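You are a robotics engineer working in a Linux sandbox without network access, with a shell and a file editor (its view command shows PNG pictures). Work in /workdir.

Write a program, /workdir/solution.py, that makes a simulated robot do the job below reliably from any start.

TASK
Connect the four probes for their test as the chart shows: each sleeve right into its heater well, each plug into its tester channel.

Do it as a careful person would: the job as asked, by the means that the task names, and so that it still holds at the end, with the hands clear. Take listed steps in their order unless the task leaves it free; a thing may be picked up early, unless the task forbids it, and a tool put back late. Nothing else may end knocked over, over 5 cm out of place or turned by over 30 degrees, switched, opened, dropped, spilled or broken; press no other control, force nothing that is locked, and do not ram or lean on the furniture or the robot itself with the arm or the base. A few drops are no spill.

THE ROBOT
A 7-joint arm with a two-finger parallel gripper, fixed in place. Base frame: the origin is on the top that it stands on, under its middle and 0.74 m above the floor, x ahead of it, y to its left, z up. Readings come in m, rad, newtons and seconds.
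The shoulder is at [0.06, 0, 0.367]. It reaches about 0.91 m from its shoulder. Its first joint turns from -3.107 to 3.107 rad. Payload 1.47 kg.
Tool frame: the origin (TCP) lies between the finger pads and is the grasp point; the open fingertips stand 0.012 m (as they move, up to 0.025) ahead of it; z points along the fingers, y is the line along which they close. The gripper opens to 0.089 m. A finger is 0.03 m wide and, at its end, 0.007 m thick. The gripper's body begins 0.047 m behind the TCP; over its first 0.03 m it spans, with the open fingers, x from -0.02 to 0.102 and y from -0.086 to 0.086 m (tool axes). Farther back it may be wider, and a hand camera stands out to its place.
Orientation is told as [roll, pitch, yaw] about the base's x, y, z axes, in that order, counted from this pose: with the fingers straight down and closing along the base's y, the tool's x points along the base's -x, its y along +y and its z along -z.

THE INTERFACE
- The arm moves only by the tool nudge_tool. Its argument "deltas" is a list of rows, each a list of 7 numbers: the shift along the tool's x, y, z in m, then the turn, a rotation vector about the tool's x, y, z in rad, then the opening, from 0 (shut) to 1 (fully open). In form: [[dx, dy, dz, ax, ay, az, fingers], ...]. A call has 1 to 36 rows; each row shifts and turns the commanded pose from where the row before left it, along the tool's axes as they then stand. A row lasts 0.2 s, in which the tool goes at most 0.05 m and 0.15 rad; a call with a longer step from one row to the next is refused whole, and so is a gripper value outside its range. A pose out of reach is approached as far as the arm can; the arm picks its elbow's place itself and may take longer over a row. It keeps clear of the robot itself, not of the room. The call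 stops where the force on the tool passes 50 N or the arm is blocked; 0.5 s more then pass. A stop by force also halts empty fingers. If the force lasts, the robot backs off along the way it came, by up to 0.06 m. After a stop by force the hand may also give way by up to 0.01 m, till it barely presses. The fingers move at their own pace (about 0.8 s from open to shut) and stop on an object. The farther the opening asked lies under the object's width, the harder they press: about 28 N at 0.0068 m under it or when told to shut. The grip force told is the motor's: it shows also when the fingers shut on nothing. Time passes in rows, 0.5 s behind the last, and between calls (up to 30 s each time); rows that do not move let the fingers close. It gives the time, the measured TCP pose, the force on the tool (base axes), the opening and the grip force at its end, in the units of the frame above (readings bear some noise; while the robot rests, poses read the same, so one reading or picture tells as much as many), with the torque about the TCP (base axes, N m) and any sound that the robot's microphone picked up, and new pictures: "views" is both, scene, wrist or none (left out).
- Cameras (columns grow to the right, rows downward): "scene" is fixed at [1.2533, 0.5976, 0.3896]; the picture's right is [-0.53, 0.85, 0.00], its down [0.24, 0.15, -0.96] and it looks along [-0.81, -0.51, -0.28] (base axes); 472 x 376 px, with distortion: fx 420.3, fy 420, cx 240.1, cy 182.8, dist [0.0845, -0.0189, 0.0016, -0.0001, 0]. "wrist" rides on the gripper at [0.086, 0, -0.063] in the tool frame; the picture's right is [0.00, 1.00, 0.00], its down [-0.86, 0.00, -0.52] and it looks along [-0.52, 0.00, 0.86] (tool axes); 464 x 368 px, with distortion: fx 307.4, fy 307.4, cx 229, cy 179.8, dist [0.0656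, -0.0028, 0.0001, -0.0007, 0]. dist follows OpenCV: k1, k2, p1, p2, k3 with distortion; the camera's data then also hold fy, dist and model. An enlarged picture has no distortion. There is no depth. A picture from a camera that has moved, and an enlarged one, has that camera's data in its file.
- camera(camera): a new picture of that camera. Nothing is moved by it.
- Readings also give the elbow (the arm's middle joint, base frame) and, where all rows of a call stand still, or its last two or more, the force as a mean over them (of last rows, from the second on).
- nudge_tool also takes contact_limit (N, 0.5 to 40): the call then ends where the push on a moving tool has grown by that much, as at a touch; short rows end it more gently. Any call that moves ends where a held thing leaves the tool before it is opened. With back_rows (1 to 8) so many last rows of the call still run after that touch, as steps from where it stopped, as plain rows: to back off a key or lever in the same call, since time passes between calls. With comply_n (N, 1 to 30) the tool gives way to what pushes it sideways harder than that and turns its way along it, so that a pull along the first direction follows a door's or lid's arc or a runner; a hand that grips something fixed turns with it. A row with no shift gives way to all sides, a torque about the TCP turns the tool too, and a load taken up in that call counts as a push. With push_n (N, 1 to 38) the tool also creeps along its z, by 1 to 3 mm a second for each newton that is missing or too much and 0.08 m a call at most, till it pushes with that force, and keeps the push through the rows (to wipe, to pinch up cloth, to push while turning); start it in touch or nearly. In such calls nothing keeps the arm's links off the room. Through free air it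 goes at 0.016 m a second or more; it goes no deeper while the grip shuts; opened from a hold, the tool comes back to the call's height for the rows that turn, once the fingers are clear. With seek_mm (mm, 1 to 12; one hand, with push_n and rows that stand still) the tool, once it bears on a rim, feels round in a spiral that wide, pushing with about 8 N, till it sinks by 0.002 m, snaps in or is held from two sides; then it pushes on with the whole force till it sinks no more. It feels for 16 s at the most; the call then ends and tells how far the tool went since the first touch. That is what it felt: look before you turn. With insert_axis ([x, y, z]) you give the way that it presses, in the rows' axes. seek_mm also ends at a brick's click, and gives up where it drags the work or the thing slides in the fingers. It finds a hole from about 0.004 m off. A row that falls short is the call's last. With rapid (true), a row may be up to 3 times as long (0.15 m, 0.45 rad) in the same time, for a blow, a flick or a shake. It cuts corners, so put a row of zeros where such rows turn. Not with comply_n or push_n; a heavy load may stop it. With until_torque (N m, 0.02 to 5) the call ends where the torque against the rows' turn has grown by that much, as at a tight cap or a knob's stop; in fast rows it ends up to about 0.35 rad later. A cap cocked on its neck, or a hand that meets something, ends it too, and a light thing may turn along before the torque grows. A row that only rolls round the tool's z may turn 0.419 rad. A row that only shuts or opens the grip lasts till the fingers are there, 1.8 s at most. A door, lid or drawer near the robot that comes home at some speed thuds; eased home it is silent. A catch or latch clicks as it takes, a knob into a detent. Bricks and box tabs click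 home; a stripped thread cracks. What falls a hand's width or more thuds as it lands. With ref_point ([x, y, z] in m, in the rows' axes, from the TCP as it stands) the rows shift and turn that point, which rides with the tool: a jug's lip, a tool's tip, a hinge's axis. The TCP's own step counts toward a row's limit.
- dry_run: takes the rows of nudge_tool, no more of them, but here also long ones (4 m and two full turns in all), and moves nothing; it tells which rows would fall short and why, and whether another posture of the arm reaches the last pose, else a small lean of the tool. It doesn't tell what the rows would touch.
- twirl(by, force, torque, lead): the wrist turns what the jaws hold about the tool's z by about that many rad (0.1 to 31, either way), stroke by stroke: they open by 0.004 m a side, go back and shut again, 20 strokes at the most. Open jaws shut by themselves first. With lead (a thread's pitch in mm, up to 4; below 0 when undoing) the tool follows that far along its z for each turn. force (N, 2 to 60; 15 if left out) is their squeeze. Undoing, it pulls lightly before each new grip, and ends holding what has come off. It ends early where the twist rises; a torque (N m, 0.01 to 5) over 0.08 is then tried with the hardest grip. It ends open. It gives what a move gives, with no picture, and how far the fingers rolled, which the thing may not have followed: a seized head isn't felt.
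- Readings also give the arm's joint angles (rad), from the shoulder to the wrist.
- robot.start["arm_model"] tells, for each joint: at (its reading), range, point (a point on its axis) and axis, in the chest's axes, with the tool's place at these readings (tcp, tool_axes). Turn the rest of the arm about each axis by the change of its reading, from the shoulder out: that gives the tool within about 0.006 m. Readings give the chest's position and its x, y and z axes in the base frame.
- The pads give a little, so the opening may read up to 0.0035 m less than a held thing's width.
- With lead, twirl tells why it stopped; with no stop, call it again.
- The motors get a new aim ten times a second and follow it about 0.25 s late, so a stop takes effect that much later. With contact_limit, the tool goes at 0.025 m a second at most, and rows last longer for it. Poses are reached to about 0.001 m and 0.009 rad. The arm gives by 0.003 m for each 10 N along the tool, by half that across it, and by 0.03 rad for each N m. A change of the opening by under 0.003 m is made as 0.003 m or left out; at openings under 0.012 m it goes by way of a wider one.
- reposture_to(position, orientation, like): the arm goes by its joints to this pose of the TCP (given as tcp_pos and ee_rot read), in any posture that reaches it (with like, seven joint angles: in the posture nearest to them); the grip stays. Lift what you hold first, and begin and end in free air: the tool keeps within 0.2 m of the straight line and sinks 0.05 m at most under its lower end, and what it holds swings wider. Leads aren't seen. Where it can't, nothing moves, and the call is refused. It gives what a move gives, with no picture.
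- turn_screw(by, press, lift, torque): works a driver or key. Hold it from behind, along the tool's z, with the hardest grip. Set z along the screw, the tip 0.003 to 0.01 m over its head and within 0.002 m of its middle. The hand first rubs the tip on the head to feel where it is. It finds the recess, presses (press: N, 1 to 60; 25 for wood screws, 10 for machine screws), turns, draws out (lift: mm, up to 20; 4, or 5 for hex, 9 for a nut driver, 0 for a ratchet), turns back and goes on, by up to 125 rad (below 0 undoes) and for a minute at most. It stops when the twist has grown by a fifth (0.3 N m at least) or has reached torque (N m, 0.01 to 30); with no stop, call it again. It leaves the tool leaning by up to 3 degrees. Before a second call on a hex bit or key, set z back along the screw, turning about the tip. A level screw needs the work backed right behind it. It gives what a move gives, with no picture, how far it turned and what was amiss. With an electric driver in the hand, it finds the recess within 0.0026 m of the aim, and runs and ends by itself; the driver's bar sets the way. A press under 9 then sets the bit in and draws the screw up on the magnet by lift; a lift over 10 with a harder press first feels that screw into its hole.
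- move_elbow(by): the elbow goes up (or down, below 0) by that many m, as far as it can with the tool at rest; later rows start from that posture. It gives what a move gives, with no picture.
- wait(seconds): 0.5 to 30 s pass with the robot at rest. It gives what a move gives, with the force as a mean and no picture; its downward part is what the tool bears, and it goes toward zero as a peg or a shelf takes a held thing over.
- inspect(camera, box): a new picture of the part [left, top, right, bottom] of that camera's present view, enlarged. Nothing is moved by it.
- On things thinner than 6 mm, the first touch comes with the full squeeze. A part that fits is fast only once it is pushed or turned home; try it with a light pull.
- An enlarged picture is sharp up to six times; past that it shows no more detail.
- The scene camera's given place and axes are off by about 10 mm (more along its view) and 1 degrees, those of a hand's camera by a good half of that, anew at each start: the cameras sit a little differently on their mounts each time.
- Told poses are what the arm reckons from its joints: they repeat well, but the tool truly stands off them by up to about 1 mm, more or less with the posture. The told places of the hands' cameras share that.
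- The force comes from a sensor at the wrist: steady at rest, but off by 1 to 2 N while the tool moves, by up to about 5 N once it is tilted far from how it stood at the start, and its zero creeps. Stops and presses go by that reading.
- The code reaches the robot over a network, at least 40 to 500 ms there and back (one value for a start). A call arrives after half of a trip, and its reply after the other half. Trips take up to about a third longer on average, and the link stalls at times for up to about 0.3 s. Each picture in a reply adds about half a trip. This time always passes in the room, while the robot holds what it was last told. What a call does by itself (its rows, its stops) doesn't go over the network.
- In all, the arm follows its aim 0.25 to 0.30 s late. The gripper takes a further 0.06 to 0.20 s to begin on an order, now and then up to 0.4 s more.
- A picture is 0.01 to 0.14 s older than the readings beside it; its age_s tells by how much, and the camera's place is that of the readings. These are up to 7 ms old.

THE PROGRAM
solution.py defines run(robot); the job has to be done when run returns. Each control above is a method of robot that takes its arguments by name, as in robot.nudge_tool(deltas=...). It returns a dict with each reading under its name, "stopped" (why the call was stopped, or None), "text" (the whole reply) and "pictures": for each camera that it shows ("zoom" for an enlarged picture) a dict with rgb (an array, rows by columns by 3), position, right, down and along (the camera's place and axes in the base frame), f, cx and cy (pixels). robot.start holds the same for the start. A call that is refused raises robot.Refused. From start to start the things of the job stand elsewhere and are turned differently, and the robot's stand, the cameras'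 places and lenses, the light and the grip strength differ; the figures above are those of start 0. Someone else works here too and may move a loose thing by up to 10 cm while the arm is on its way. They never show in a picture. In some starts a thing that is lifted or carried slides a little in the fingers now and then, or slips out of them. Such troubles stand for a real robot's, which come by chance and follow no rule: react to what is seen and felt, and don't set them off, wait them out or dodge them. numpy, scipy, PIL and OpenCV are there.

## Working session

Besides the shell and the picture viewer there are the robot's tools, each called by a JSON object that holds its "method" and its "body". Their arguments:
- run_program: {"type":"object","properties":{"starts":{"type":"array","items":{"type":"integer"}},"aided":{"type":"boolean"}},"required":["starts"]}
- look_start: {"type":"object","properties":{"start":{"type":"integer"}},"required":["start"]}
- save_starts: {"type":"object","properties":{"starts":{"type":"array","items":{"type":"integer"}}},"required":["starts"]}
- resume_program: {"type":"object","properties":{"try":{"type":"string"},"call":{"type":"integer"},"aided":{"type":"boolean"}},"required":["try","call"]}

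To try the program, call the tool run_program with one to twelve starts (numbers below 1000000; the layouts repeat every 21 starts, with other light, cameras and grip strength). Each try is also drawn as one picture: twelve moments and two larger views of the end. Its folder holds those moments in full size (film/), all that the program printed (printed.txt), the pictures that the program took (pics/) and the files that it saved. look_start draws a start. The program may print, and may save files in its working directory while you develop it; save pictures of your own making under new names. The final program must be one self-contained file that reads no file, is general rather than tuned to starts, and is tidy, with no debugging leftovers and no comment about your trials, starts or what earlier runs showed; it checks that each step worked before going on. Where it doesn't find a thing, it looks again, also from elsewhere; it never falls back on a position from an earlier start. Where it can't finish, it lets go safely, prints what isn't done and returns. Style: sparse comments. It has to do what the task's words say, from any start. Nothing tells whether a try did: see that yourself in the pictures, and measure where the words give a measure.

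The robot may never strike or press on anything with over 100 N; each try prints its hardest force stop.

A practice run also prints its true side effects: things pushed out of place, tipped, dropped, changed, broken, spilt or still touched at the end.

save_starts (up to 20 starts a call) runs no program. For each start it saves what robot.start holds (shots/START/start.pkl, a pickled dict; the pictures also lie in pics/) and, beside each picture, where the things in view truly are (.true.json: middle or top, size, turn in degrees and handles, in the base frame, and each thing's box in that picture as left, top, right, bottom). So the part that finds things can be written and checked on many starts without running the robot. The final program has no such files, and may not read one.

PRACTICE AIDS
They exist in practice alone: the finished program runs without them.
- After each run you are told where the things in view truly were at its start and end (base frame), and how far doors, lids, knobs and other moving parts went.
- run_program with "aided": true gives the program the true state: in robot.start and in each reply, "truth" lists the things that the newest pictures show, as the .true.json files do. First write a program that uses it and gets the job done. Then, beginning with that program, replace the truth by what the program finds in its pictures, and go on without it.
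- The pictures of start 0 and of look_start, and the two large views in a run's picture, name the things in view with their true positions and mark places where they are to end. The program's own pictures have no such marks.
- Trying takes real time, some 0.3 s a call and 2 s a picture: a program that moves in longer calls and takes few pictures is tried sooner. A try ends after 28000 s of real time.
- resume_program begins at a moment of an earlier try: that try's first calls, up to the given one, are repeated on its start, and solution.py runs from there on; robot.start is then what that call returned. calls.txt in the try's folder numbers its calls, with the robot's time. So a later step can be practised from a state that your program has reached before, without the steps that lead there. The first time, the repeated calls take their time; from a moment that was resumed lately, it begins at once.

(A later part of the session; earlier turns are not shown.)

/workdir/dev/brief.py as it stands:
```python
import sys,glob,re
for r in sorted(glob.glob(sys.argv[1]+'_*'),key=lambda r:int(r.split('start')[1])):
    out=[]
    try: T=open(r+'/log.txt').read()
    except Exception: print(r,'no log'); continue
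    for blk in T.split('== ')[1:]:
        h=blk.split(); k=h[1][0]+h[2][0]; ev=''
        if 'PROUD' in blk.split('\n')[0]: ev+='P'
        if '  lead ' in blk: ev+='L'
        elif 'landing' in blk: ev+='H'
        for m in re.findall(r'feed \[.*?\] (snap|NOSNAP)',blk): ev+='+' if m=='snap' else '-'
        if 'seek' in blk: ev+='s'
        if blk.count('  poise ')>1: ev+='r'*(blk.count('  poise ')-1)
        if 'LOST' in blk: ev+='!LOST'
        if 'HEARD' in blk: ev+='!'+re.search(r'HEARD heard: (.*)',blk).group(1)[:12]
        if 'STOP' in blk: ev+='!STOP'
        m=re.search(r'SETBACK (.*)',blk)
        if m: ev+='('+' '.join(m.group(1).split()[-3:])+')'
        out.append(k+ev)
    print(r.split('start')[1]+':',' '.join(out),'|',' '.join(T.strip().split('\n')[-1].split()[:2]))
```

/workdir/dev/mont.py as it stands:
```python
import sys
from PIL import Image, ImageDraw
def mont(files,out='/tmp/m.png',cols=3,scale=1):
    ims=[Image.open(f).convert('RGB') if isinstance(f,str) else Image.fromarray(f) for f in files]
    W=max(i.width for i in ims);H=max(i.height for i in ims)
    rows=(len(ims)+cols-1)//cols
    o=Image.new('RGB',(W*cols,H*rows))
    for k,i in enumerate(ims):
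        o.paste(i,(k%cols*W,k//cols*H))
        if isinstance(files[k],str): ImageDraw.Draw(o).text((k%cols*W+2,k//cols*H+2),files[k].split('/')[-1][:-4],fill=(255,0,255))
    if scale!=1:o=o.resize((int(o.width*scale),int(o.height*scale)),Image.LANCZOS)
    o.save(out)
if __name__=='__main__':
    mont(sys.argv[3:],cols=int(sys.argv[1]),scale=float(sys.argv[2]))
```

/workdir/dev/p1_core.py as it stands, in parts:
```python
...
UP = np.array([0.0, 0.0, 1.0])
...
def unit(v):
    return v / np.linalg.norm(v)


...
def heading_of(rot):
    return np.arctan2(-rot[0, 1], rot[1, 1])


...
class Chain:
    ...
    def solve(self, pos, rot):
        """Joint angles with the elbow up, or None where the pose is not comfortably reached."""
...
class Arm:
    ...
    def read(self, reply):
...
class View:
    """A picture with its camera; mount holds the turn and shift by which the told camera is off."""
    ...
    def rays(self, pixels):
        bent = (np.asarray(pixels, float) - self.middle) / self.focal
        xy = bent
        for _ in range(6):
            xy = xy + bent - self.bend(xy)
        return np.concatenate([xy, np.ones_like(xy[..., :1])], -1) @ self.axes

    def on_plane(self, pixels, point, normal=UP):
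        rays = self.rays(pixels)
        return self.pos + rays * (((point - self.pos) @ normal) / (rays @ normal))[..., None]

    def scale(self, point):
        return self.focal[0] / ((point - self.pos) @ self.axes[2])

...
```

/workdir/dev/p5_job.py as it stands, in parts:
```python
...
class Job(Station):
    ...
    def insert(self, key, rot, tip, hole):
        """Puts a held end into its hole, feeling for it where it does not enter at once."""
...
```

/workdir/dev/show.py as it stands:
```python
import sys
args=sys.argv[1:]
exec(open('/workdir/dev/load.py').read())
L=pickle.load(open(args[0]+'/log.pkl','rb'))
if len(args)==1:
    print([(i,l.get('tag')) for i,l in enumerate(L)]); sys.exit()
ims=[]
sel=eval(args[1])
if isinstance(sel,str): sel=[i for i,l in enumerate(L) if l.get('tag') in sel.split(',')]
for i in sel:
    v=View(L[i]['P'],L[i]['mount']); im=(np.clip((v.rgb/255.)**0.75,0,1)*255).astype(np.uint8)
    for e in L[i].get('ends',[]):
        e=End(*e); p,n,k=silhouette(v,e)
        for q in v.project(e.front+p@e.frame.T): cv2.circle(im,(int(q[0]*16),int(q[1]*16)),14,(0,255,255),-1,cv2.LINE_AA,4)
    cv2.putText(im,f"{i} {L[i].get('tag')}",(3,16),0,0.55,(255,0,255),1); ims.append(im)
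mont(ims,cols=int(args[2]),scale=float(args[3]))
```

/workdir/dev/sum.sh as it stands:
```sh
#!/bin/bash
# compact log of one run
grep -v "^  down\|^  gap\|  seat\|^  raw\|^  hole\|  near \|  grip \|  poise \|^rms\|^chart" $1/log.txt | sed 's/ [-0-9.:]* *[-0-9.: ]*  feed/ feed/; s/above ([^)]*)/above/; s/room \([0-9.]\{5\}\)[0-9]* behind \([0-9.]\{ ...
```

```bash
cd /workdir; python3 dev/brief.py runs/018; grep -n "STOP" runs/018_start11/log.txt | head -8; grep -n "STOP" runs/018_start16/log.txt runs/017_start12/log.txt | head
```

```text
11: rs(can be gripped) rs!STOP(can be gripped) rs(can be gripped) rs(can be gripped) rs!STOP(can be gripped) rs(can be gripped) rs(can be gripped) rs(can be gripped) rs!STOP(can be gripped) rp(can be gripped) rp(can be gripped) rp!STOP(can be gripped) rp(can be gripped) rp(can be gripped) rp!STOP(can be gripped) rp(can be gripped) rp(can be gripped) rp(can be gripped) gs(not get there) gs(not get there) ys+ yp+ bs+ bp+ rs(can be gripped) rs(can be gripped) rp(can be gripped) rp(can be gripped) gsL(lead is caught) gsH gs+ gp+ | END 1213.8
14: gsL gpH gs+r gp+ rs+ rp+ ys+ ypH yp+ bs+ bp+ | END 759.9
15: rsL rs+ rpH rpH rpH rpH rpH rpH gsH(the fingers' way) gsH(close on it) gs+ gp+ ysH ys+ yp+ bsL bs+ bp+ rp+ | END 1039.8
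16: rsH(not get there) rsH(not get there) gs+ rsH!STOP(close on it) rsL gpH gpH gp+ ys+ ypH yp+r bs+ bp+ rs(where it was) rsL rsH!pop rsL rsH rp+ yp+ rsL rs+ | END 1314.8
17: gsL gs+ gpH gp+ rs+ rp+ ysL ys+ yp+ bs+ bp+ | END 806.9
18: rs+ rp+ gs+ gp+ ys+ yp+r bsL bs+ bp+ | END 645.7
19: ysH rsL rs+ rpH rp+r ys+ ypL yp+ gs+ gp+ bs+ bp+ | END 786.8
20: rsH rs+ rp+ gsH gpH gs+ gp+ ys+ yp+ bs+ bp+ | END 676.7
21: gsH ypL rs+ rp+ gsL gs+ gpH gp+ ypL ysL ys+ ypH yp+ bs+ bp+ | END 911.4
23: gs+ gp+ rs+ rp+ ysL ys+ yp+ bs+ bp+ | END 737.6
25: rpH gsH gs+ gpH gp+ rs+ rp(can be gripped) rp(can be gripped) rp(can be gripped) rp(can be gripped) rp(can be gripped) rp(can be gripped) ysL ys+r yp+ bs+ bp+ rp+ | END 832.0
34: rpH gpL rs+ rp+ bsH bs(lay it down) bs(lay it down) gsL gs+ gp+ ys+ yp+ bs(lay it down) bs(lay it down) bs(lay it down) bs(lay it down) bs(lay it down) bsL bs+ bp+ | END 877.0
12:  STOP 70 the force on the tool passed its limit at 50 N (the readings are from after the stop); the commanded pose is now the measured one
13:  STOP 71 stopped in row 2: the force on the tool passed its limit at 50 N (the readings are from after the stop); the commanded pose is now the measured one
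26:  STOP 115 stopped in row 12: the force on the tool passed its limit at 58 N (the readings are from after the stop); the commanded pose is now the measured one
27:  STOP 117 stopped in row 2: the force on the tool passed its limit at 60 N (the readings are from after the stop); the commanded pose is now the measured one
28:  STOP 118 stopped in row 2: the force on the tool passed its limit at 50 N (the readings are from after the stop); the commanded pose is now the measured one
29:  STOP 119 the force on the tool passed its limit at 50 N (the readings are from after the stop); the commanded pose is now the measured one
30:  STOP 120 stopped in row 3: the force on the tool passed its limit at 54 N (the readings are from after the stop); the commanded pose is now the measured one
31:  STOP 121 stopped in row 2: the force on the tool passed its limit at 50 N (the readings are from after the stop); the commanded pose is now the measured one
runs/018_start16/log.txt:34:  STOP 136 stopped in row 1: the held thing left the tool; the commanded pose is now the measured one
runs/018_start16/log.txt:36:  STOP 137 stopped in row 1: the force on the tool passed its limit at 50 N (the readings are from after the stop); the commanded pose is now the measured one
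runs/017_start12/log.txt:23:  STOP 109 stopped in row 3: the held thing left the tool; the commanded pose is now the measured one
runs/017_start12/log.txt:31:  STOP 129 stopped in row 3: the arm was blocked (forearm on something outside); the commanded pose is now the measured one
runs/017_start12/log.txt:32:  STOP 130 stopped in row 3: the arm was blocked (forearm on something outside); the commanded pose is now the measured one
```

View /workdir/runs/018_start11/film.png

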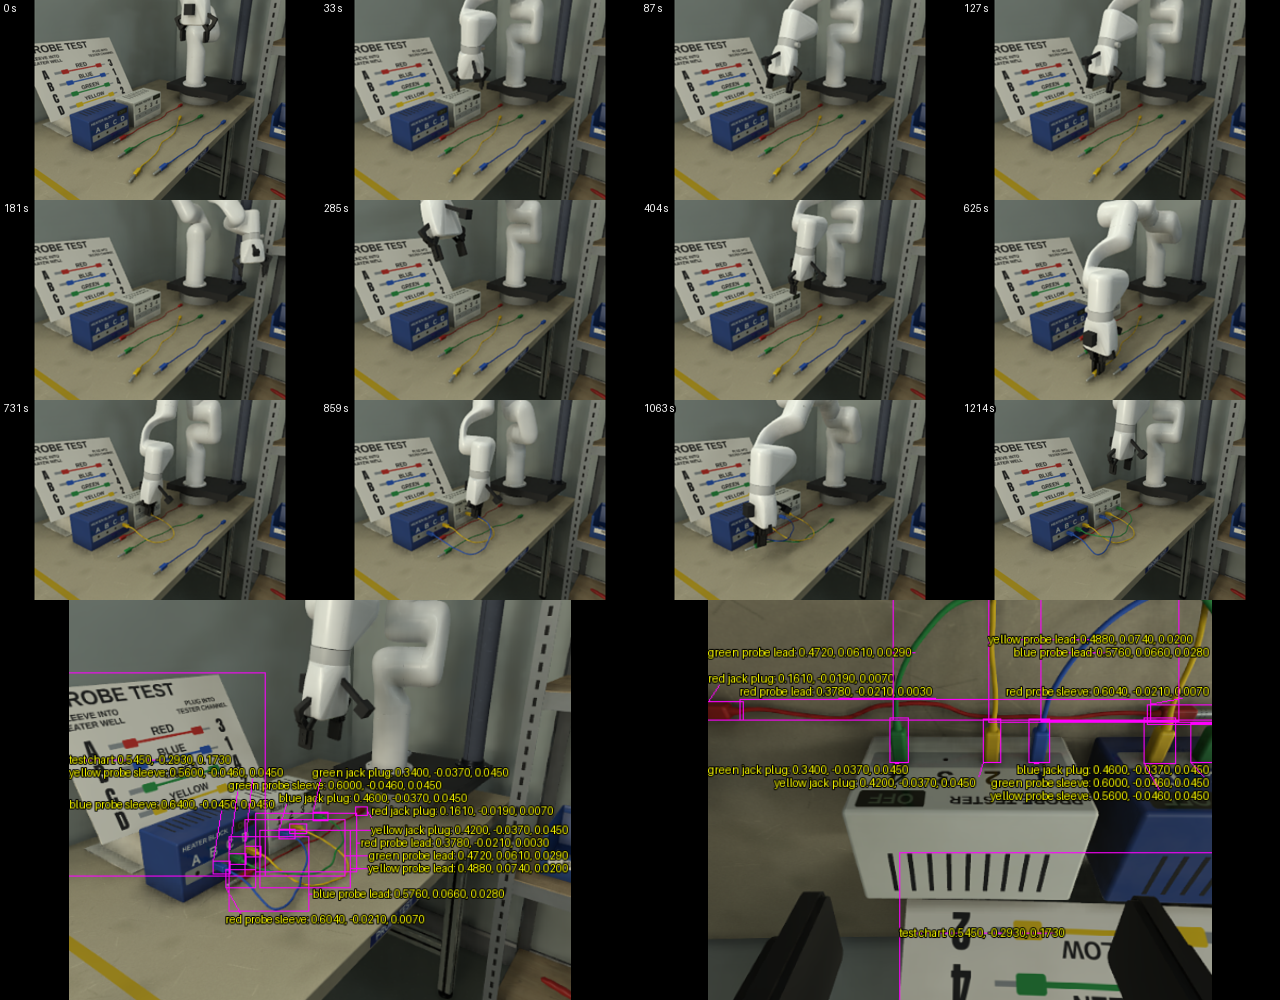

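```bash
cd /workdir; sed -n 1,45p runs/018_start11/log.txt | cut -c1-200; sed -n 62,76p runs/018_start11/calls.txt | cut -c1-260
```

```text
rms 0.14 10 [-0.007  0.002  0.008 -0.006 -0.004 -0.002] [(array([ 0.399, -0.044,  0.045]), -1.5749), (array([ 0.619, -0.044,  0.045]), -1.5736)]
chart [0, 1, 2, 3, 2, 0, 3, 1]
chart [0, 1, 2, 3, 2, 0, 3, 1]
 [13] [14]loose rp(152,25,-180) rs(601,23,-2) bp(207,284,176) gs(654,104,-2) gp(213,175,173) yp(287,101,-158) bs(655,256,-5) ys(722,211,12)
== 60s red sleeve 0  call 49
 [15]  above ('red', 'sleeve') sleeve [601.5 -20.3] 0 0.74 None False
  SETBACK no part of the probe can be gripped
 [16]  seat blue sleeve [ 0.612  0.734 -0.204] 0.07 0.3
 [17] [18]loose bp(207,284,176) rp(152,25,-179) rs(601,25,-0) gp(213,175,173) gs(654,104,-2) yp(287,100,-157) bs(655,256,-6) ys(722,211,11)
== 82s red sleeve 1  call 62
 [19]  above ('red', 'sleeve') sleeve [601.4 -20.3] -1 0.71 None False
  STOP 70 the force on the tool passed its limit at 50 N (the readings are from after the stop); the commanded pose is now the measured one
  STOP 71 stopped in row 2: the force on the tool passed its limit at 50 N (the readings are from after the stop); the commanded pose is now the measured one
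 [20]  SETBACK no part of the probe can be gripped
 [22] [23]loose rp(152,26,-180) bs(655,257,-4) bp(206,285,176) gp(213,175,173) rs(600,23,-2) gs(654,104,-3) yp(288,101,-157) ys(722,212,12)
== 122s red sleeve 2  call 85
 [24]  above ('red', 'sleeve') sleeve [601.5 -20.2] 0 0.74 None False
  SETBACK no part of the probe can be gripped
 [26] [27]loose gs(654,104,-3) bp(206,284,176) rp(152,25,-180) rs(600,23,-2) bs(655,256,-5) gp(213,175,174) yp(287,101,-158) ys(722,212,14)
== 144s red sleeve 3  call 98
 [28]  above ('red', 'sleeve') sleeve [601.5 -20.1] 0 0.73 None False
  SETBACK no part of the probe can be gripped
 [30] [31]loose bp(207,284,177) gs(654,104,-3) rs(600,25,-0) gp(213,175,173) rp(152,25,-180) bs(655,257,-2) yp(287,101,-159) ys(721,212,15)
== 167s red sleeve 4  call 111
 [32]  above ('red', 'sleeve') sleeve [601.6 -20.3] -1 0.73 None False
  STOP 115 stopped in row 12: the force on the tool passed its limit at 58 N (the readings are from after the stop); the commanded pose is now the measured one
  STOP 117 stopped in row 2: the force on the tool passed its limit at 60 N (the readings are from after the stop); the commanded pose is now the measured one
  STOP 118 stopped in row 2: the force on the tool passed its limit at 50 N (the readings are from after the stop); the commanded pose is now the measured one
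  STOP 119 the force on the tool passed its limit at 50 N (the readings are from after the stop); the commanded pose is now the measured one
  STOP 120 stopped in row 3: the force on the tool passed its limit at 54 N (the readings are from after the stop); the commanded pose is now the measured one
  STOP 121 stopped in row 2: the force on the tool passed its limit at 50 N (the readings are from after the stop); the commanded pose is now the measured one
  STOP 124 the force on the tool passed its limit at 65 N (the readings are from after the stop); the commanded pose is now the measured one
  STOP 125 stopped in row 2: the force on the tool passed its limit at 50 N (the readings are from after the stop); the commanded pose is now the measured one
 [33]  SETBACK no part of the probe can be gripped
 [35] [36]loose rs(601,25,-1) rp(152,25,180) bp(206,284,176) gs(654,104,-2) gp(212,175,173) bs(655,256,-5) yp(287,102,-160) ys(722,213,16)
== 220s red sleeve 5  call 142
 [37]  above ('red', 'sleeve') sleeve [601.6 -20.2] 0 0.73 None False
  SETBACK no part of the probe can be gripped
 [39] [40]loose bs(655,256,-5) bp(207,284,176) rp(152,26,-180) rs(600,25,-0) gp(213,175,173) yp(288,101,-158) gs(654,104,-3) ys(721,212,16)
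== 242s red sleeve 6  call 155
 [41]  above ('red', 'sleeve') sleeve [601.4 -20.1] -1 0.72 None False
  SETBACK no part of the probe can be gripped
 [43] [44]loose rs(601,25,-0) rp(152,25,-179) gs(654,104,-3) bp(207,284,176) yp(288,101,-157) gp(213,175,173) bs(655,257,-4) ys(722,213,16)
== 264s red sleeve 7  call 168
 [45]  above ('red', 'sleeve') sleeve [601.4 -20.2] -1 0.72 None False
62 81.8 s camera
63 86.5 s nudge_tool
64 87.7 s nudge_tool
65 88.0 s inspect
66 92.1 s nudge_tool
67 94.0 s reposture_to
68 95.0 s nudge_tool
69 96.0 s nudge_tool
70 97.5 s reposture_to
71 98.5 s nudge_tool
72 100.4 s nudge_tool
73 101.6 s nudge_tool
74 101.9 s inspect
75 103.0 s nudge_tool
76 106.9 s nudge_tool
```

```bash
cd /workdir; sed -n 1,60p runs/018_start16/log.txt | cut -c1-200; echo; sed -n 12,40p runs/017_start12/log.txt | cut -c1-200
```

```text
rms 0.12 10 [-0.007  0.006  0.001  0.004 -0.005 -0.005] [(array([0.351, 0.055, 0.045]), -1.5715), (array([0.571, 0.055, 0.045]), -1.5698)]
chart [0, 1, 2, 3, 2, 0, 3, 1]
chart [0, 1, 2, 3, 2, 0, 3, 1]
 [14] [15]loose rp(145,126,-172) bp(174,214,175) bs(621,172,-7) rs(574,68,5) yp(198,82,-173) gs(733,92,-0) gp(303,119,-153) ys(643,119,-1)
== 74s red sleeve 0  call 54
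 [16]  above ('red', 'sleeve') sleeve [575.5 123.4] 7 0.83 (0.0281, 0.02, 0.003, 0.0, 0.0) False
  landing [0.576 0.275 0.   ] [7.4 0.0] room 0.03059091218484584 behind 0.003
  SETBACK the arm did not get there
 [17]  seat blue sleeve [ 0.067  0.504 -0.248] 0.07 0.33
 [18] [19]loose bp(174,214,175) rp(145,126,-172) yp(198,82,-173) bs(622,172,-7) rs(574,68,5) ys(644,121,3) gs(733,92,-0) gp(303,119,-153)
== 97s red sleeve 1  call 68
 [20]  above ('red', 'sleeve') sleeve [575.5 123.4] 7 0.82 (0.0281, 0.02, 0.003, 0.0, 0.0) False
  landing [0.576 0.275 0.   ] [7.4 0.0] room 0.03043493383704872 behind 0.003
  SETBACK the arm did not get there
 [21]  seat blue sleeve [ 0.227 -0.133 -0.198] 0.08 0.32
 [22] [23]loose bp(174,214,175) rp(146,126,-173) yp(198,82,-174) bs(621,173,-7) gs(733,91,-1) rs(574,68,5) ys(643,121,4) gp(303,119,-153)
== 118s green sleeve 0  call 81
 [24]  above ('green', 'sleeve') sleeve [734.2 145.0] -4 0.75 (0.0281, 0.027, 0.02, 0.0, 0.0) True
 [25]< [-0.3 -0.6 0.9] tilt 90 >  near [734.3 145.6 6.1] [-2.8 -2.5] 0.73 1.0
  down [-0.281 -0.173  0.272] None [ 0.5  0.  -0.2]
  gap 0.0131
 [26]< [-0.661 -0.44   0.499] tilt 90 >  grip [-0.141  0.057  0.   ] 0.0 0.33
  raw [-0.174  0.791 -0.68 ] -0.4 0.73 0.72
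 [27]< [-1.3 -0.7 0.7] tilt 90 >  poise [-0.2 0.8 -1.0] -0.2 0.0131 [ 0.4  0.2 -0.2]
  hole [-0.1 -0.  -0.3] 0.22
 -1.8:0 0.6:-0 2.1:-0 4.3:-0 7.9:-0 11.2:2 13.3:4 18.8:2 19.8:4 20.2:7 21.1:10 21.6:13 29.5:7 32.0:7  feed [0.043 0.221] snap 
 [28]  seat blue sleeve [ 0.71  -0.576 -0.145] 0.09 0.35
 [28]  seat green sleeve [-0.604  0.03   0.096] 0.75 1.0
 [29] [30]loose bp(173,214,176) rp(145,126,-172) yp(197,82,-174) bs(620,173,-7) ys(643,119,-1) gp(296,117,-159) rs(573,70,9)
== 201s red sleeve 2  call 128
 [31]  above ('red', 'sleeve') sleeve [575.6 122.9] 6 0.65 (0.0306, 0.022, 0.003, 0.0, 0.41) False
  landing [0.471 0.2   0.   ] [6.2 0.0] room 0.027981964025936973 behind 0.003
  down [-0.694 -0.381 -0.479] None [ 0.5  0.2 -0.2]
  STOP 136 stopped in row 1: the held thing left the tool; the commanded pose is now the measured one
  gap 0.0
  STOP 137 stopped in row 1: the force on the tool passed its limit at 50 N (the readings are from after the stop); the commanded pose is now the measured one
  SETBACK the fingers did not close on it
 [32]  seat blue sleeve [ 0.699 -0.296 -0.117] 0.1 0.32
 [32]  seat green sleeve [-0.39   0.325 -0.114] 0.76 1.0
 [33] [34]loose rp(144,126,-174) bp(173,214,175) yp(197,82,-174) bs(621,173,-7) ys(644,121,4) gp(301,110,-138) rs(578,48,-10)
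== 238s red sleeve 3  call 147
 [35]  above ('red', 'sleeve') sleeve [578.7 103.8] -7 0.71 None False
 [36]  lead [0.41  0.134 0.007] -22.0 0.171
  landing [0.456 0.2   0.   ] [-7.0 15.0] room 0.027587180925615584 behind 0.17064971768270606
  down [0.5 -0.1 0.9] stopped in row 13: the force o [ 0.3 -0.1  0.5]
  gap 0.0036
  short [0.3 -0.2 2.2] [0.8 0.5 2.4] stopped in row 16: the force on the tool changed by as much 
 [37] [38]loose bp(173,214,175) rp(107,173,162) bs(621,173,-7) gp(243,108,-154) yp(188,81,-163) rs(504,105,-24) ys(629,119,-7)
== 297s green plug 0  call 172
 [39]  above ('green', 'plug') plug [244.2 161.7] -154 0.73 (0.0317, 0.027, 0.02, 0.0, 0.0) False
  landing [0.246 0.23  0.   ] [-184.0 -30.0] room 0.02381275340966367 behind 0.02
  down [ 0.391  0.354 -0.428] None [0.4 0.  0.3]
  gap 0.014
 [40] [41]loose bp(174,214,175) rp(109,171,175) yp(175,145,-170) bs(621,173,-7) rs(514,101,-28) gp(246,173,-179) ys(618,119,-8)
== 345s green plug 0  call 193
 [42]  above ('green', 'plug') plug [246.0 227.6] -180 0.74 (0.0317, 0.027, 0.02, 0.0, 0.0) False
  landing [0.246 0.155 0.   ] [-179.9 0.0] room 0.03975770842698328 behind 0.02
  down [ 0.024 -0.007  0.872] None [0.3 0.  0.6]
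  gap 0.0131
 [43] [44]loose rp(109,171,175) bp(174,214,175) yp(175,145,-170) gp(244,92,-158) bs(621,172,-7) rs(514,100,-27) ys(618,119,-8)

== 109s green plug 0  call 80
 [21]  above ('green', 'plug') plug [469.8 208.0] -135 0.81 (0.0281, 0.027, 0.02, 0.0, 0.0) True
  landing [0.473 0.256 0.   ] [-135.3 0.0] room 0.04373239234468083 behind 0.02
  down [-0.436 -0.811  0.772] None [ 0.4  0.6 -0.2]
  gap 0.0132
  short [-0.4 -0.1 -1.2] [ 0.1  0.4 -0.2] stopped in row 15: the force on the tool changed by as much 
 [22] [23]loose bp(257,271,-179) rs(608,32,-4) gp(472,101,-134) rp(159,50,179) gs(869,93,-28) yp(259,170,-172) bs(706,275,-2) ys(703,224,9)
== 147s red sleeve 0  call 100
 [24]  above ('red', 'sleeve') sleeve [609.2 188.7] -2 0.76 (0.0306, 0.022, 0.02, 0.0, 0.41) False
  landing [0.608 0.256 0.   ] [-2.2 0.0] room 0.057074912423649905 behind 0.02
  down [ 0.534  0.214 -0.179] None [ 0.1  0.4 -0.1]
  STOP 109 stopped in row 3: the held thing left the tool; the commanded pose is now the measured one
  gap 0.0
  SETBACK the fingers did not close on it
 [26] [27]loose bp(257,272,-179) rp(159,50,178) gp(472,101,-134) rs(606,14,-4) bs(706,277,3) yp(259,171,-172) gs(869,93,-28) ys(704,222,4)
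== 182s red sleeve 1  call 121
 [28]  above ('red', 'sleeve') sleeve [608.1 169.6] -5 0.78 None False
 [29]  lead [0.264 0.197 0.007] -7.0 0.344
  landing [0.308 0.255 0.   ] [-7.2 0.0] room 0.05839279597589034 behind 0.3440399947510705
  STOP 129 stopped in row 3: the arm was blocked (forearm on something outside); the commanded pose is now the measured one
  STOP 130 stopped in row 3: the arm was blocked (forearm on something outside); the commanded pose is now the measured one
  down [-0.401  0.17   0.5  ] stopped in row 13: the force o [-0.3  0.6  0.4]
  gap 0.0032
 [30] [31]loose gp(471,101,-134) bp(257,272,-180) rs(520,37,-20) yp(258,171,-174) gs(869,93,-28) ys(703,222,4)
== 240s red sleeve 2  call 147
 [32]  above ('red', 'sleeve') sleeve [522.2 193.3] -19 0.77 (0.0314, 0.022, 0.02, 0.0, -0.31) False
  landing [0.623 0.256 0.   ] [-18.8 0.0] room 0.05512936660972337 behind 0.02
  down [0.391 0.29  0.536] None [0.1 0.5 0.1]
  gap 0.014
```

```bash
cd /workdir; cat dev/load.py; python3 - <<'E'
import pickle,numpy as np
np.set_printoptions(precision=3,suppress=True,linewidth=200)
P=pickle.load(open('runs/018_start11/log.pkl','rb'))
for i in (17,18,19,20,21,32,33,34):
    p=P[i]; print(i,p.get('tag'),p['t'],p['p'],p['q'],np.degrees(np.arctan2(-p['R'][0,1],p['R'][1,1])).round())
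print(pickle.load(open('shots/11/start.pkl','rb'))['arm_model'])
E
sed -n 111,126p runs/018_start11/calls.txt; ls runs/018_start11/film
```

```text
import pickle,sys,glob,json
sys.path.insert(0,'/workdir/dev')
from mont import mont
for f in sorted(glob.glob('/workdir/dev/p[0-9]_*.py')): exec(compile(open(f).read(),f,'exec'))
np.set_printoptions(precision=4,suppress=True,linewidth=200)
17 survey 77.2 [0.32  0.076 0.352] [ 0.154 -0.778 -0.12   2.648  0.274  1.253 -1.592] -90.0
18 survey 81.5 [0.65  0.076 0.351] [ 0.155  0.415 -0.202  1.463  0.447  1.307 -1.724] -90.0
19 down 87.7 [0.527 0.016 0.202] [ 0.368  0.044 -0.33   2.545 -0.005  0.209  0.047] 180.0
20 down 101.6 [0.026 0.232 0.202] [ 2.29  -0.548 -0.333  2.897 -0.578  1.018  2.389] 180.0
21 None 111.9 [0.618 0.02  0.167] [ 0.087  0.503 -0.009  1.847 -0.188  0.812 -1.356] -90.0
32 down 173.0 [0.526 0.017 0.202] [ 0.318  0.038 -0.279  2.548 -0.026  0.208  0.068] 180.0
33 down 201.4 [0.096 0.319 0.202] [ 1.464 -0.476  0.003  3.033  0.155  0.241 -0.246] -90.0
34 None 210.0 [0.618 0.02  0.166] [ 0.082  0.503 -0.005  1.847 -0.182  0.813 -1.363] -90.0
{'at': [1.00566, -0.63059, -0.43912, 2.41379, -0.26128, 1.32034, -2.43264], 'range': [[-3.05433, 3.05433], [-2.02458, 2.05949], [-3.05433, 3.05433], [-0.05236, 3.15905], [-3.05433, 3.05433], [-1.65806, 3.10669], [-3.05433, 3.05433]], 'point': [[0.06, 0.0, 0.0], [0.06, 0.0, 0.0], [-0.0325, -0.1459, 0.2367], [0.0069, -0.1254, 0.2647], [0.2858, 0.0876, 0.2523], [0.2858, 0.0876, 0.2523], [0.3434, 0.1371, 0.1552]], 'axis': [[0.0, 0.0, 1.0], [-0.8445, 0.5355, 0.0], [-0.3157, -0.4979, 0.8077], [-0.5805, 0.7747, 0.2507], [0.735, 0.631, -0.2481], [-0.6513, 0.7588, 0.0005], [-0.0006, 0.0002, -1.0]], 'slides': [False, False, False, False, False, False, False], 'tcp': [0.3433, 0.1371, 0.0054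], 'tool_axes': [[-1.0, -0.0004, 0.0006], [-0.0004, 1.0, 0.0002], [-0.0006, 0.0002, -1.0]]}
111 166.9 s camera
112 171.8 s nudge_tool
113 173.0 s nudge_tool
114 173.3 s inspect
115 178.5 s nudge_tool
116 179.8 s reposture_to
117 180.9 s nudge_tool
118 182.1 s nudge_tool
119 183.2 s reposture_to
120 184.4 s nudge_tool
121 186.2 s nudge_tool
122 187.6 s nudge_tool
123 188.6 s nudge_tool
124 190.1 s reposture_to
125 191.1 s nudge_tool
126 193.1 s nudge_tool
00_0s.png
01_33s.png
02_87s.png
03_127s.png
04_181s.png
05_285s.png
06_404s.png
07_625s.png
08_731s.png
09_859s.png
10_1063s.png
11_1214s.png
```

```bash
cd /workdir; cat dev/mont.py; python3 - <<'E'
import sys; sys.path.insert(0,'dev')
import cv2,numpy as np
ims=[cv2.imread(f'shots/{s}/pics/000_scene.png') for s in (0,1,2,3,4,5,6,7,8,9,10,11)]
print([i.shape for i in ims])
ims=[cv2.resize(i,(472,376)) for i in ims]
cv2.imwrite('/tmp/m.png',np.vstack([np.hstack(ims[i:i+4]) for i in (0,4,8)]))
E
sed -n 121,135p runs/017_start12/calls.txt
```

```text
import sys
from PIL import Image, ImageDraw
def mont(files,out='/tmp/m.png',cols=3,scale=1):
    ims=[Image.open(f).convert('RGB') if isinstance(f,str) else Image.fromarray(f) for f in files]
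    W=max(i.width for i in ims);H=max(i.height for i in ims)
    rows=(len(ims)+cols-1)//cols
    o=Image.new('RGB',(W*cols,H*rows))
    for k,i in enumerate(ims):
        o.paste(i,(k%cols*W,k//cols*H))
        if isinstance(files[k],str): ImageDraw.Draw(o).text((k%cols*W+2,k//cols*H+2),files[k].split('/')[-1][:-4],fill=(255,0,255))
    if scale!=1:o=o.resize((int(o.width*scale),int(o.height*scale)),Image.LANCZOS)
    o.save(out)
if __name__=='__main__':
    mont(sys.argv[3:],cols=int(sys.argv[1]),scale=float(sys.argv[2]))
[(376, 472, 3), (376, 472, 3), (376, 472, 3), (376, 472, 3), (376, 472, 3), (376, 472, 3), (376, 472, 3), (376, 472, 3), (376, 472, 3), (376, 472, 3), (376, 472, 3), (376, 472, 3)]
121 182.2 s camera
122 187.3 s nudge_tool
123 188.9 s reposture_to
124 190.0 s nudge_tool
125 190.1 s inspect
126 194.5 s nudge_tool
127 196.3 s nudge_tool
128 196.4 s inspect
129 198.7 s nudge_tool
130 200.6 s nudge_tool
131 205.9 s reposture_to
132 207.1 s nudge_tool
133 209.3 s nudge_tool
134 212.9 s nudge_tool
135 214.8 s nudge_tool
```

View /tmp/m.png

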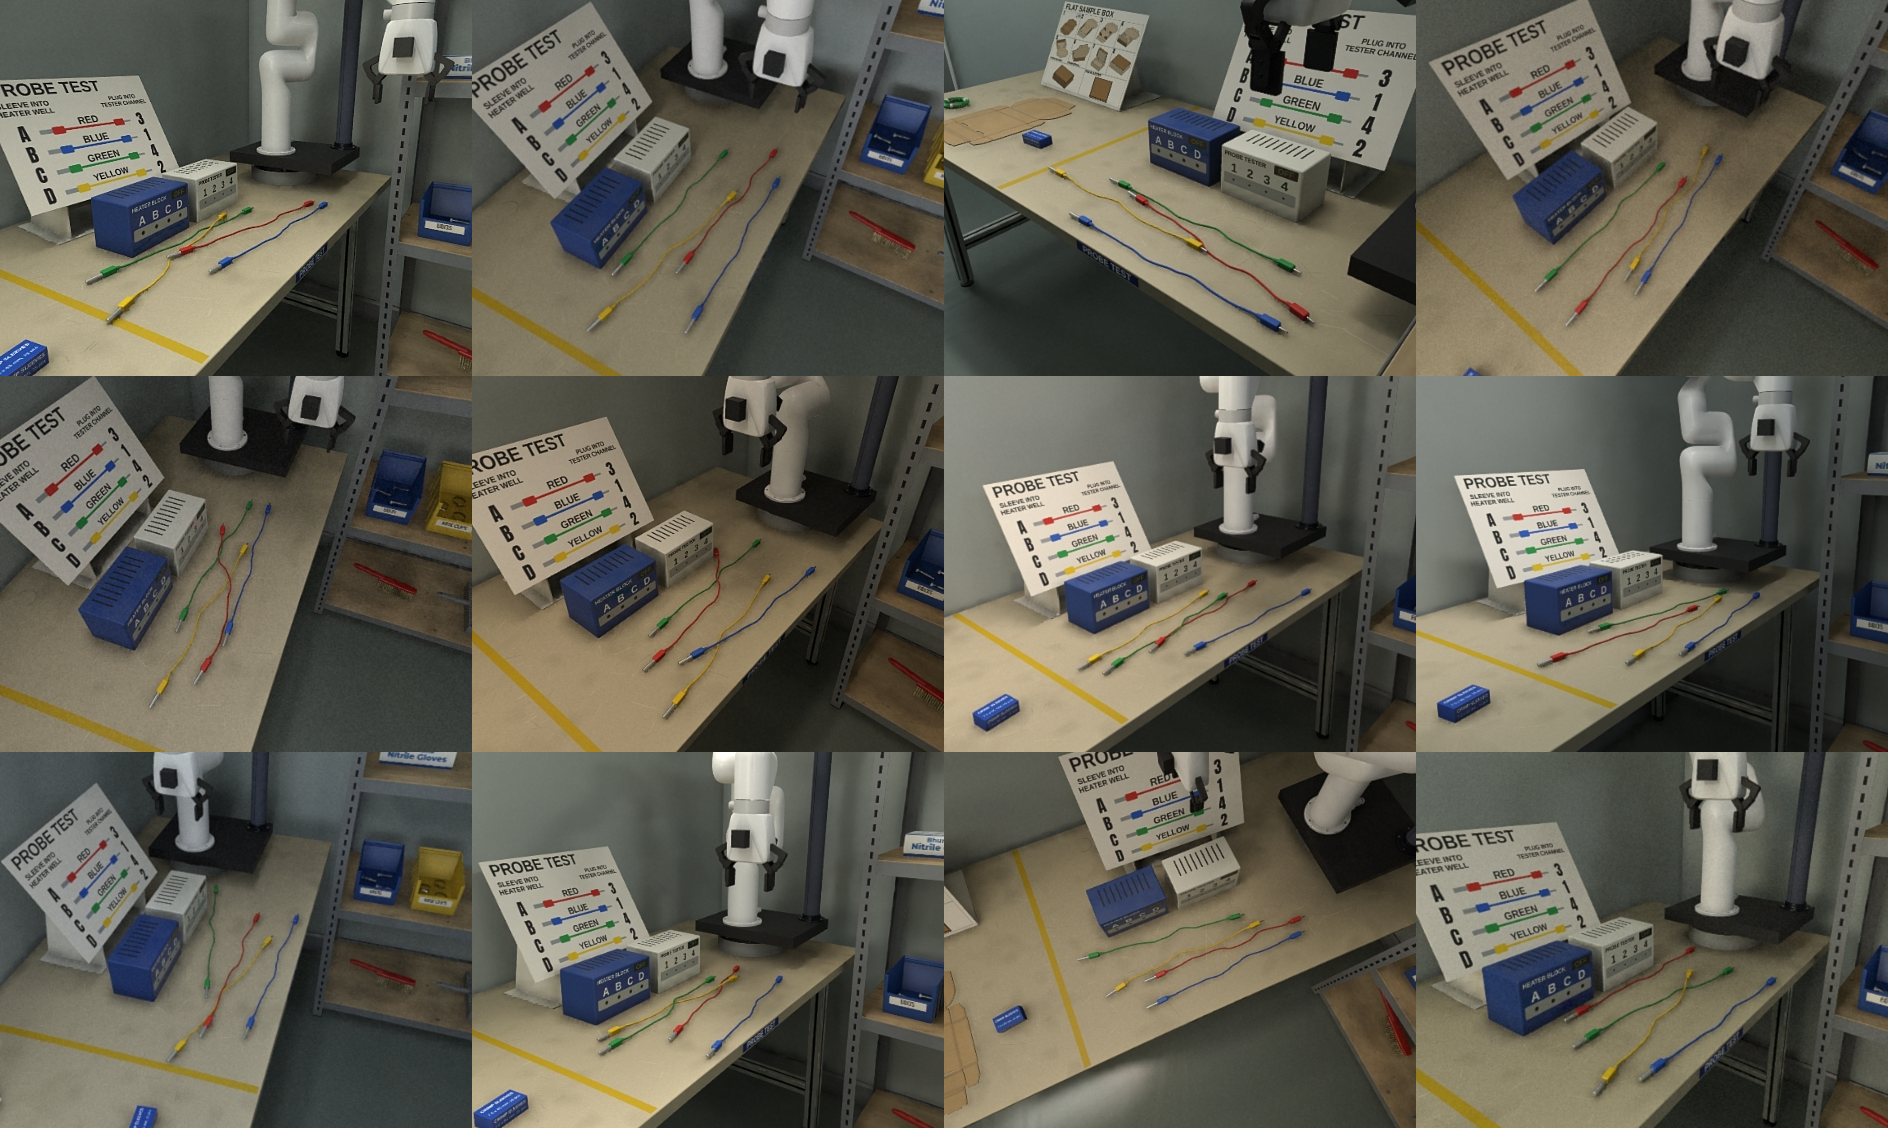

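```bash
cd /workdir; cat > /tmp/t.py <<'E'
exec(open('/workdir/dev/load.py').read())
px={0:(338,147),5:(385,116),6:(369,149),9:(340,161),8:(259,73),11:(379,148),7:(1764-1416,543-376)}
A=np.zeros((3,3));b=np.zeros(3)
for s,p in px.items():
    S=pickle.load(open(f'shots/{s}/start.pkl','rb')); v=View(S['pictures']['scene'],np.zeros(6))
    r=unit(v.rays(np.array(p,float))); M=np.eye(3)-np.outer(r,r); A+=M; b+=M@v.pos
    print(s,v.on_plane(np.array(p,float),0.09*UP), v.scale(np.array([0,0.15,0.1])))
print(np.linalg.solve(A,b))
P=pickle.load(open('runs/017_start12/log.pkl','rb'))
for i in (27,28,29,30):
    p=P[i]; print(i,p.get('tag'),p['t'],p['p'],p['q'],np.degrees(heading_of(p['R'])).round())
E
python3 /tmp/t.py; python3 dev/show.py runs/018_start11 "[17,18,19,20,33]" 3 1
```

```text
0 [-0.1609  0.1143  0.09  ] 316.4651799620533
5 [-0.0698  0.1482  0.09  ] 327.9212023217106
6 [-0.2068  0.1367  0.09  ] 311.18548206991414
9 [-0.134   0.1321  0.09  ] 312.65597075477746
8 [-0.1038  0.1614  0.09  ] 305.5238456767729
11 [-0.1358  0.1621  0.09  ] 353.81763150873564
7 [-0.2839  0.0969  0.09  ] 320.8393455832373
[-0.0737  0.17    0.1123]
27 survey 182.2 [0.69   0.3031 0.3516] [ 0.386  0.782 -0.089  0.902  0.403  1.365 -1.312] -90.0
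28 down 190.0 [0.5314 0.2177 0.2025] [ 0.457  0.194 -0.012  2.304 -0.429  0.354  0.826] -180.0
29 down 196.3 [0.2011 0.2152 0.2024] [ 0.972 -0.709  0.279  3.075 -0.239  0.634  1.372] -179.0
30 survey 236.0 [0.3748 0.2382 0.3513] [ 0.574 -0.396 -0.07   2.428  0.344  0.969 -1.241] -90.0
```

View /tmp/m.png

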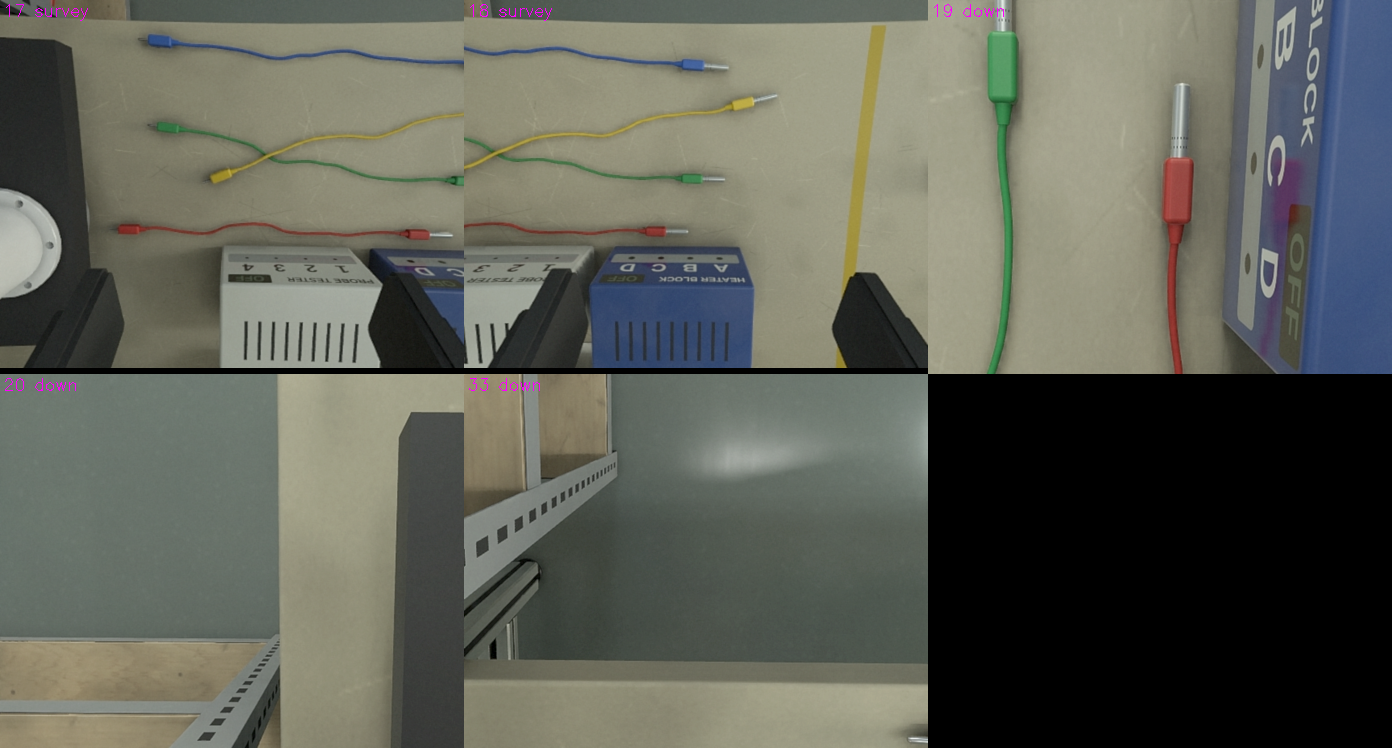

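```bash
cd /workdir; for s in 4 9; do echo "--- $s"; dev/sum.sh runs/017_start$s 190 | grep -B3 -A2 "can be gripped" | head -12; done; echo "--- 5"; dev/sum.sh runs/017_start5 190 | grep -B3 -A2 "can be gripped" | head -12;  echo "--- 15"; dev/sum.sh runs/018_start15 190 | sed -n 8,26p
```

```text
--- 4
 [43] [44]loose bp(207,138,-175) bs(654,177,-2) rp(354,138,-180) ys(830,94,-6) yp(384,129,176)
== 419s red plug 0  call 244
 [45]  above plug [353.9 190.5] -179 0.78 None False
  SETBACK no part of the probe can be gripped
 [47] [48]loose bp(207,138,-175) bs(654,177,-1) rp(354,138,-180) ys(830,96,-2) yp(384,129,177)
== 438s red plug 1  call 257
 [49]  above plug [354.1 190.7] -179 0.79 None False
  SETBACK no part of the probe can be gripped
 [51] [52]loose bp(207,138,-175) bs(654,177,-2) rp(353,138,-179) ys(831,95,-6) yp(385,128,177)
== 455s red plug 2  call 270
 [53]  above plug [353.9 190.6] -179 0.78 None False
 [54]  SETBACK no part of the probe can be gripped
--- 9
 [26] [27]loose bp(219,214,-171) gs(784,97,6) gp(342,153,169) yp(298,111,178) bs(663,280,7) ys(740,150,15) rp(305,90,-161)
== 211s red plug 0  call 141
 [28]  above plug [305.9 96.1] -162 0.8 None False
  SETBACK no part of the probe can be gripped
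 [30] [31]loose bp(219,214,-172) gs(784,97,6) gp(342,154,168) yp(298,111,179) bs(664,280,7) ys(740,150,15) rp(305,90,-160)
== 229s red plug 1  call 154
 [32]  above plug [306.0 96.1] -162 0.81 None False
  SETBACK no part of the probe can be gripped
 [34] [35]loose bp(219,214,-172) gs(784,98,7) gp(342,153,168) yp(298,111,179) bs(664,280,7) rp(305,90,-162) ys(740,149,11)
== 245s red plug 2  call 168
 [36]  above plug [305.7 95.8] -162 0.8 None False
  SETBACK no part of the probe can be gripped
--- 5
 feed [-0.3 1.0] snap 
 [24] [25]loose bp(229,253,178) rp(350,65,-132) gp(266,61,-168) rs(738,139,-32) bs(674,195,-18) ys(780,245,4) yp(338,177,-170)
== 176s green plug 0  call 121
  SETBACK no part of the probe can be gripped
 [27] [28]loose bp(230,254,178) gp(266,62,-170) bs(674,195,-18) rp(350,65,-131) rs(738,139,-32) yp(339,178,-170) ys(780,247,8)
== 192s green plug 1  call 132
  SETBACK no part of the probe can be gripped
 [30] [31]loose gp(266,62,-170) rp(346,63,-132) bp(229,253,178) bs(674,196,-18) rs(738,140,-32) ys(780,246,4) yp(338,178,-170)
== 206s red plug 0  call 142
--- 15
 feed [0.584 0.049] snap 
 [24] [25]loose rp(357,140,179) bp(371,232,179) ys(696,226,5) gp(227,118,-173) yp(248,202,-178) bs(820,234,2)
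== 180s red plug 0  call 120
 [26]  above plug [357.2 244.5] 179 0.73 (0.0317, 0.027, 0.02, 0.0, 0.0) False
  landing [0.42 0.28 0.  ] [178.8 0.0] room 0.028 behind 0.02
 [27] [28]loose bp(371,232,179) rp(419,173,-176) gp(291,125,-169) ys(696,225,3) yp(247,201,-178) bs(820,232,-2) gs(700,91,-44)
== 224s red plug 0  call 140
 [29]  above plug [419.9 278.2] -176 0.78 (0.0281, 0.02, 0.031, 0.0, 0.0) False
  landing [0.42 0.22 0.  ] [-175.8 0.0] room 0.032 behind 0.031
 [30] [31]loose ys(696,225,3) rp(418,111,-168) bp(371,232,179) gp(288,124,166) yp(247,202,-179) bs(820,232,-2) gs(719,93,-28)
== 266s red plug 1  call 160
 [32]  above plug [418.2 215.8] -169 0.76 (0.0317, 0.027, 0.02, 0.0, 0.0) False
  landing [0.435 0.25  0.   ] [-168.8 0.0] room 0.032 behind 0.02
 [33] [34]loose bp(371,233,179) rp(433,145,-167) ys(696,225,3) gp(300,123,-175) bs(820,233,2) yp(247,202,-179) gs(724,93,-36)
== 305s red plug 2  call 179
 [35]  above plug [434.2 249.1] -167 0.75 (0.0317, 0.027, 0.02, 0.0, 0.0) False
  landing [0.45  0.205 0.   ] [-182.3 -15.0] room 0.033 behind 0.02
 [36] [37]loose ys(696,226,3) rp(447,98,-175) bp(371,233,179) yp(247,201,-177) gp(319,121,161) bs(820,232,-2)
== 346s red plug 3  call 199
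```

```bash
cd /workdir; cat dev/show.py; python3 dev/show.py runs/017_start4 "[43,45]" 2 1; cp /tmp/m.png /tmp/a.png; python3 dev/show.py runs/017_start9 "[26,28]" 2 1; cp /tmp/m.png /tmp/b.png;  python3 dev/show.py runs/017_start5 "[24,25]" 2 1; cp /tmp/m.png /tmp/c.png; python3 dev/show.py runs/018_start15 "[24,26]" 2 1; cp /tmp/m.png /tmp/d.png; python3 dev/mont.py 2 1 /tmp/a.png /tmp/b.png /tmp/c.png /tmp/d.png
```

```text
import sys
args=sys.argv[1:]
exec(open('/workdir/dev/load.py').read())
L=pickle.load(open(args[0]+'/log.pkl','rb'))
if len(args)==1:
    print([(i,l.get('tag')) for i,l in enumerate(L)]); sys.exit()
ims=[]
sel=eval(args[1])
if isinstance(sel,str): sel=[i for i,l in enumerate(L) if l.get('tag') in sel.split(',')]
for i in sel:
    v=View(L[i]['P'],L[i]['mount']); im=(np.clip((v.rgb/255.)**0.75,0,1)*255).astype(np.uint8)
    for e in L[i].get('ends',[]):
        e=End(*e); p,n,k=silhouette(v,e)
        for q in v.project(e.front+p@e.frame.T): cv2.circle(im,(int(q[0]*16),int(q[1]*16)),14,(0,255,255),-1,cv2.LINE_AA,4)
    cv2.putText(im,f"{i} {L[i].get('tag')}",(3,16),0,0.55,(255,0,255),1); ims.append(im)
mont(ims,cols=int(args[2]),scale=float(args[3]))
```

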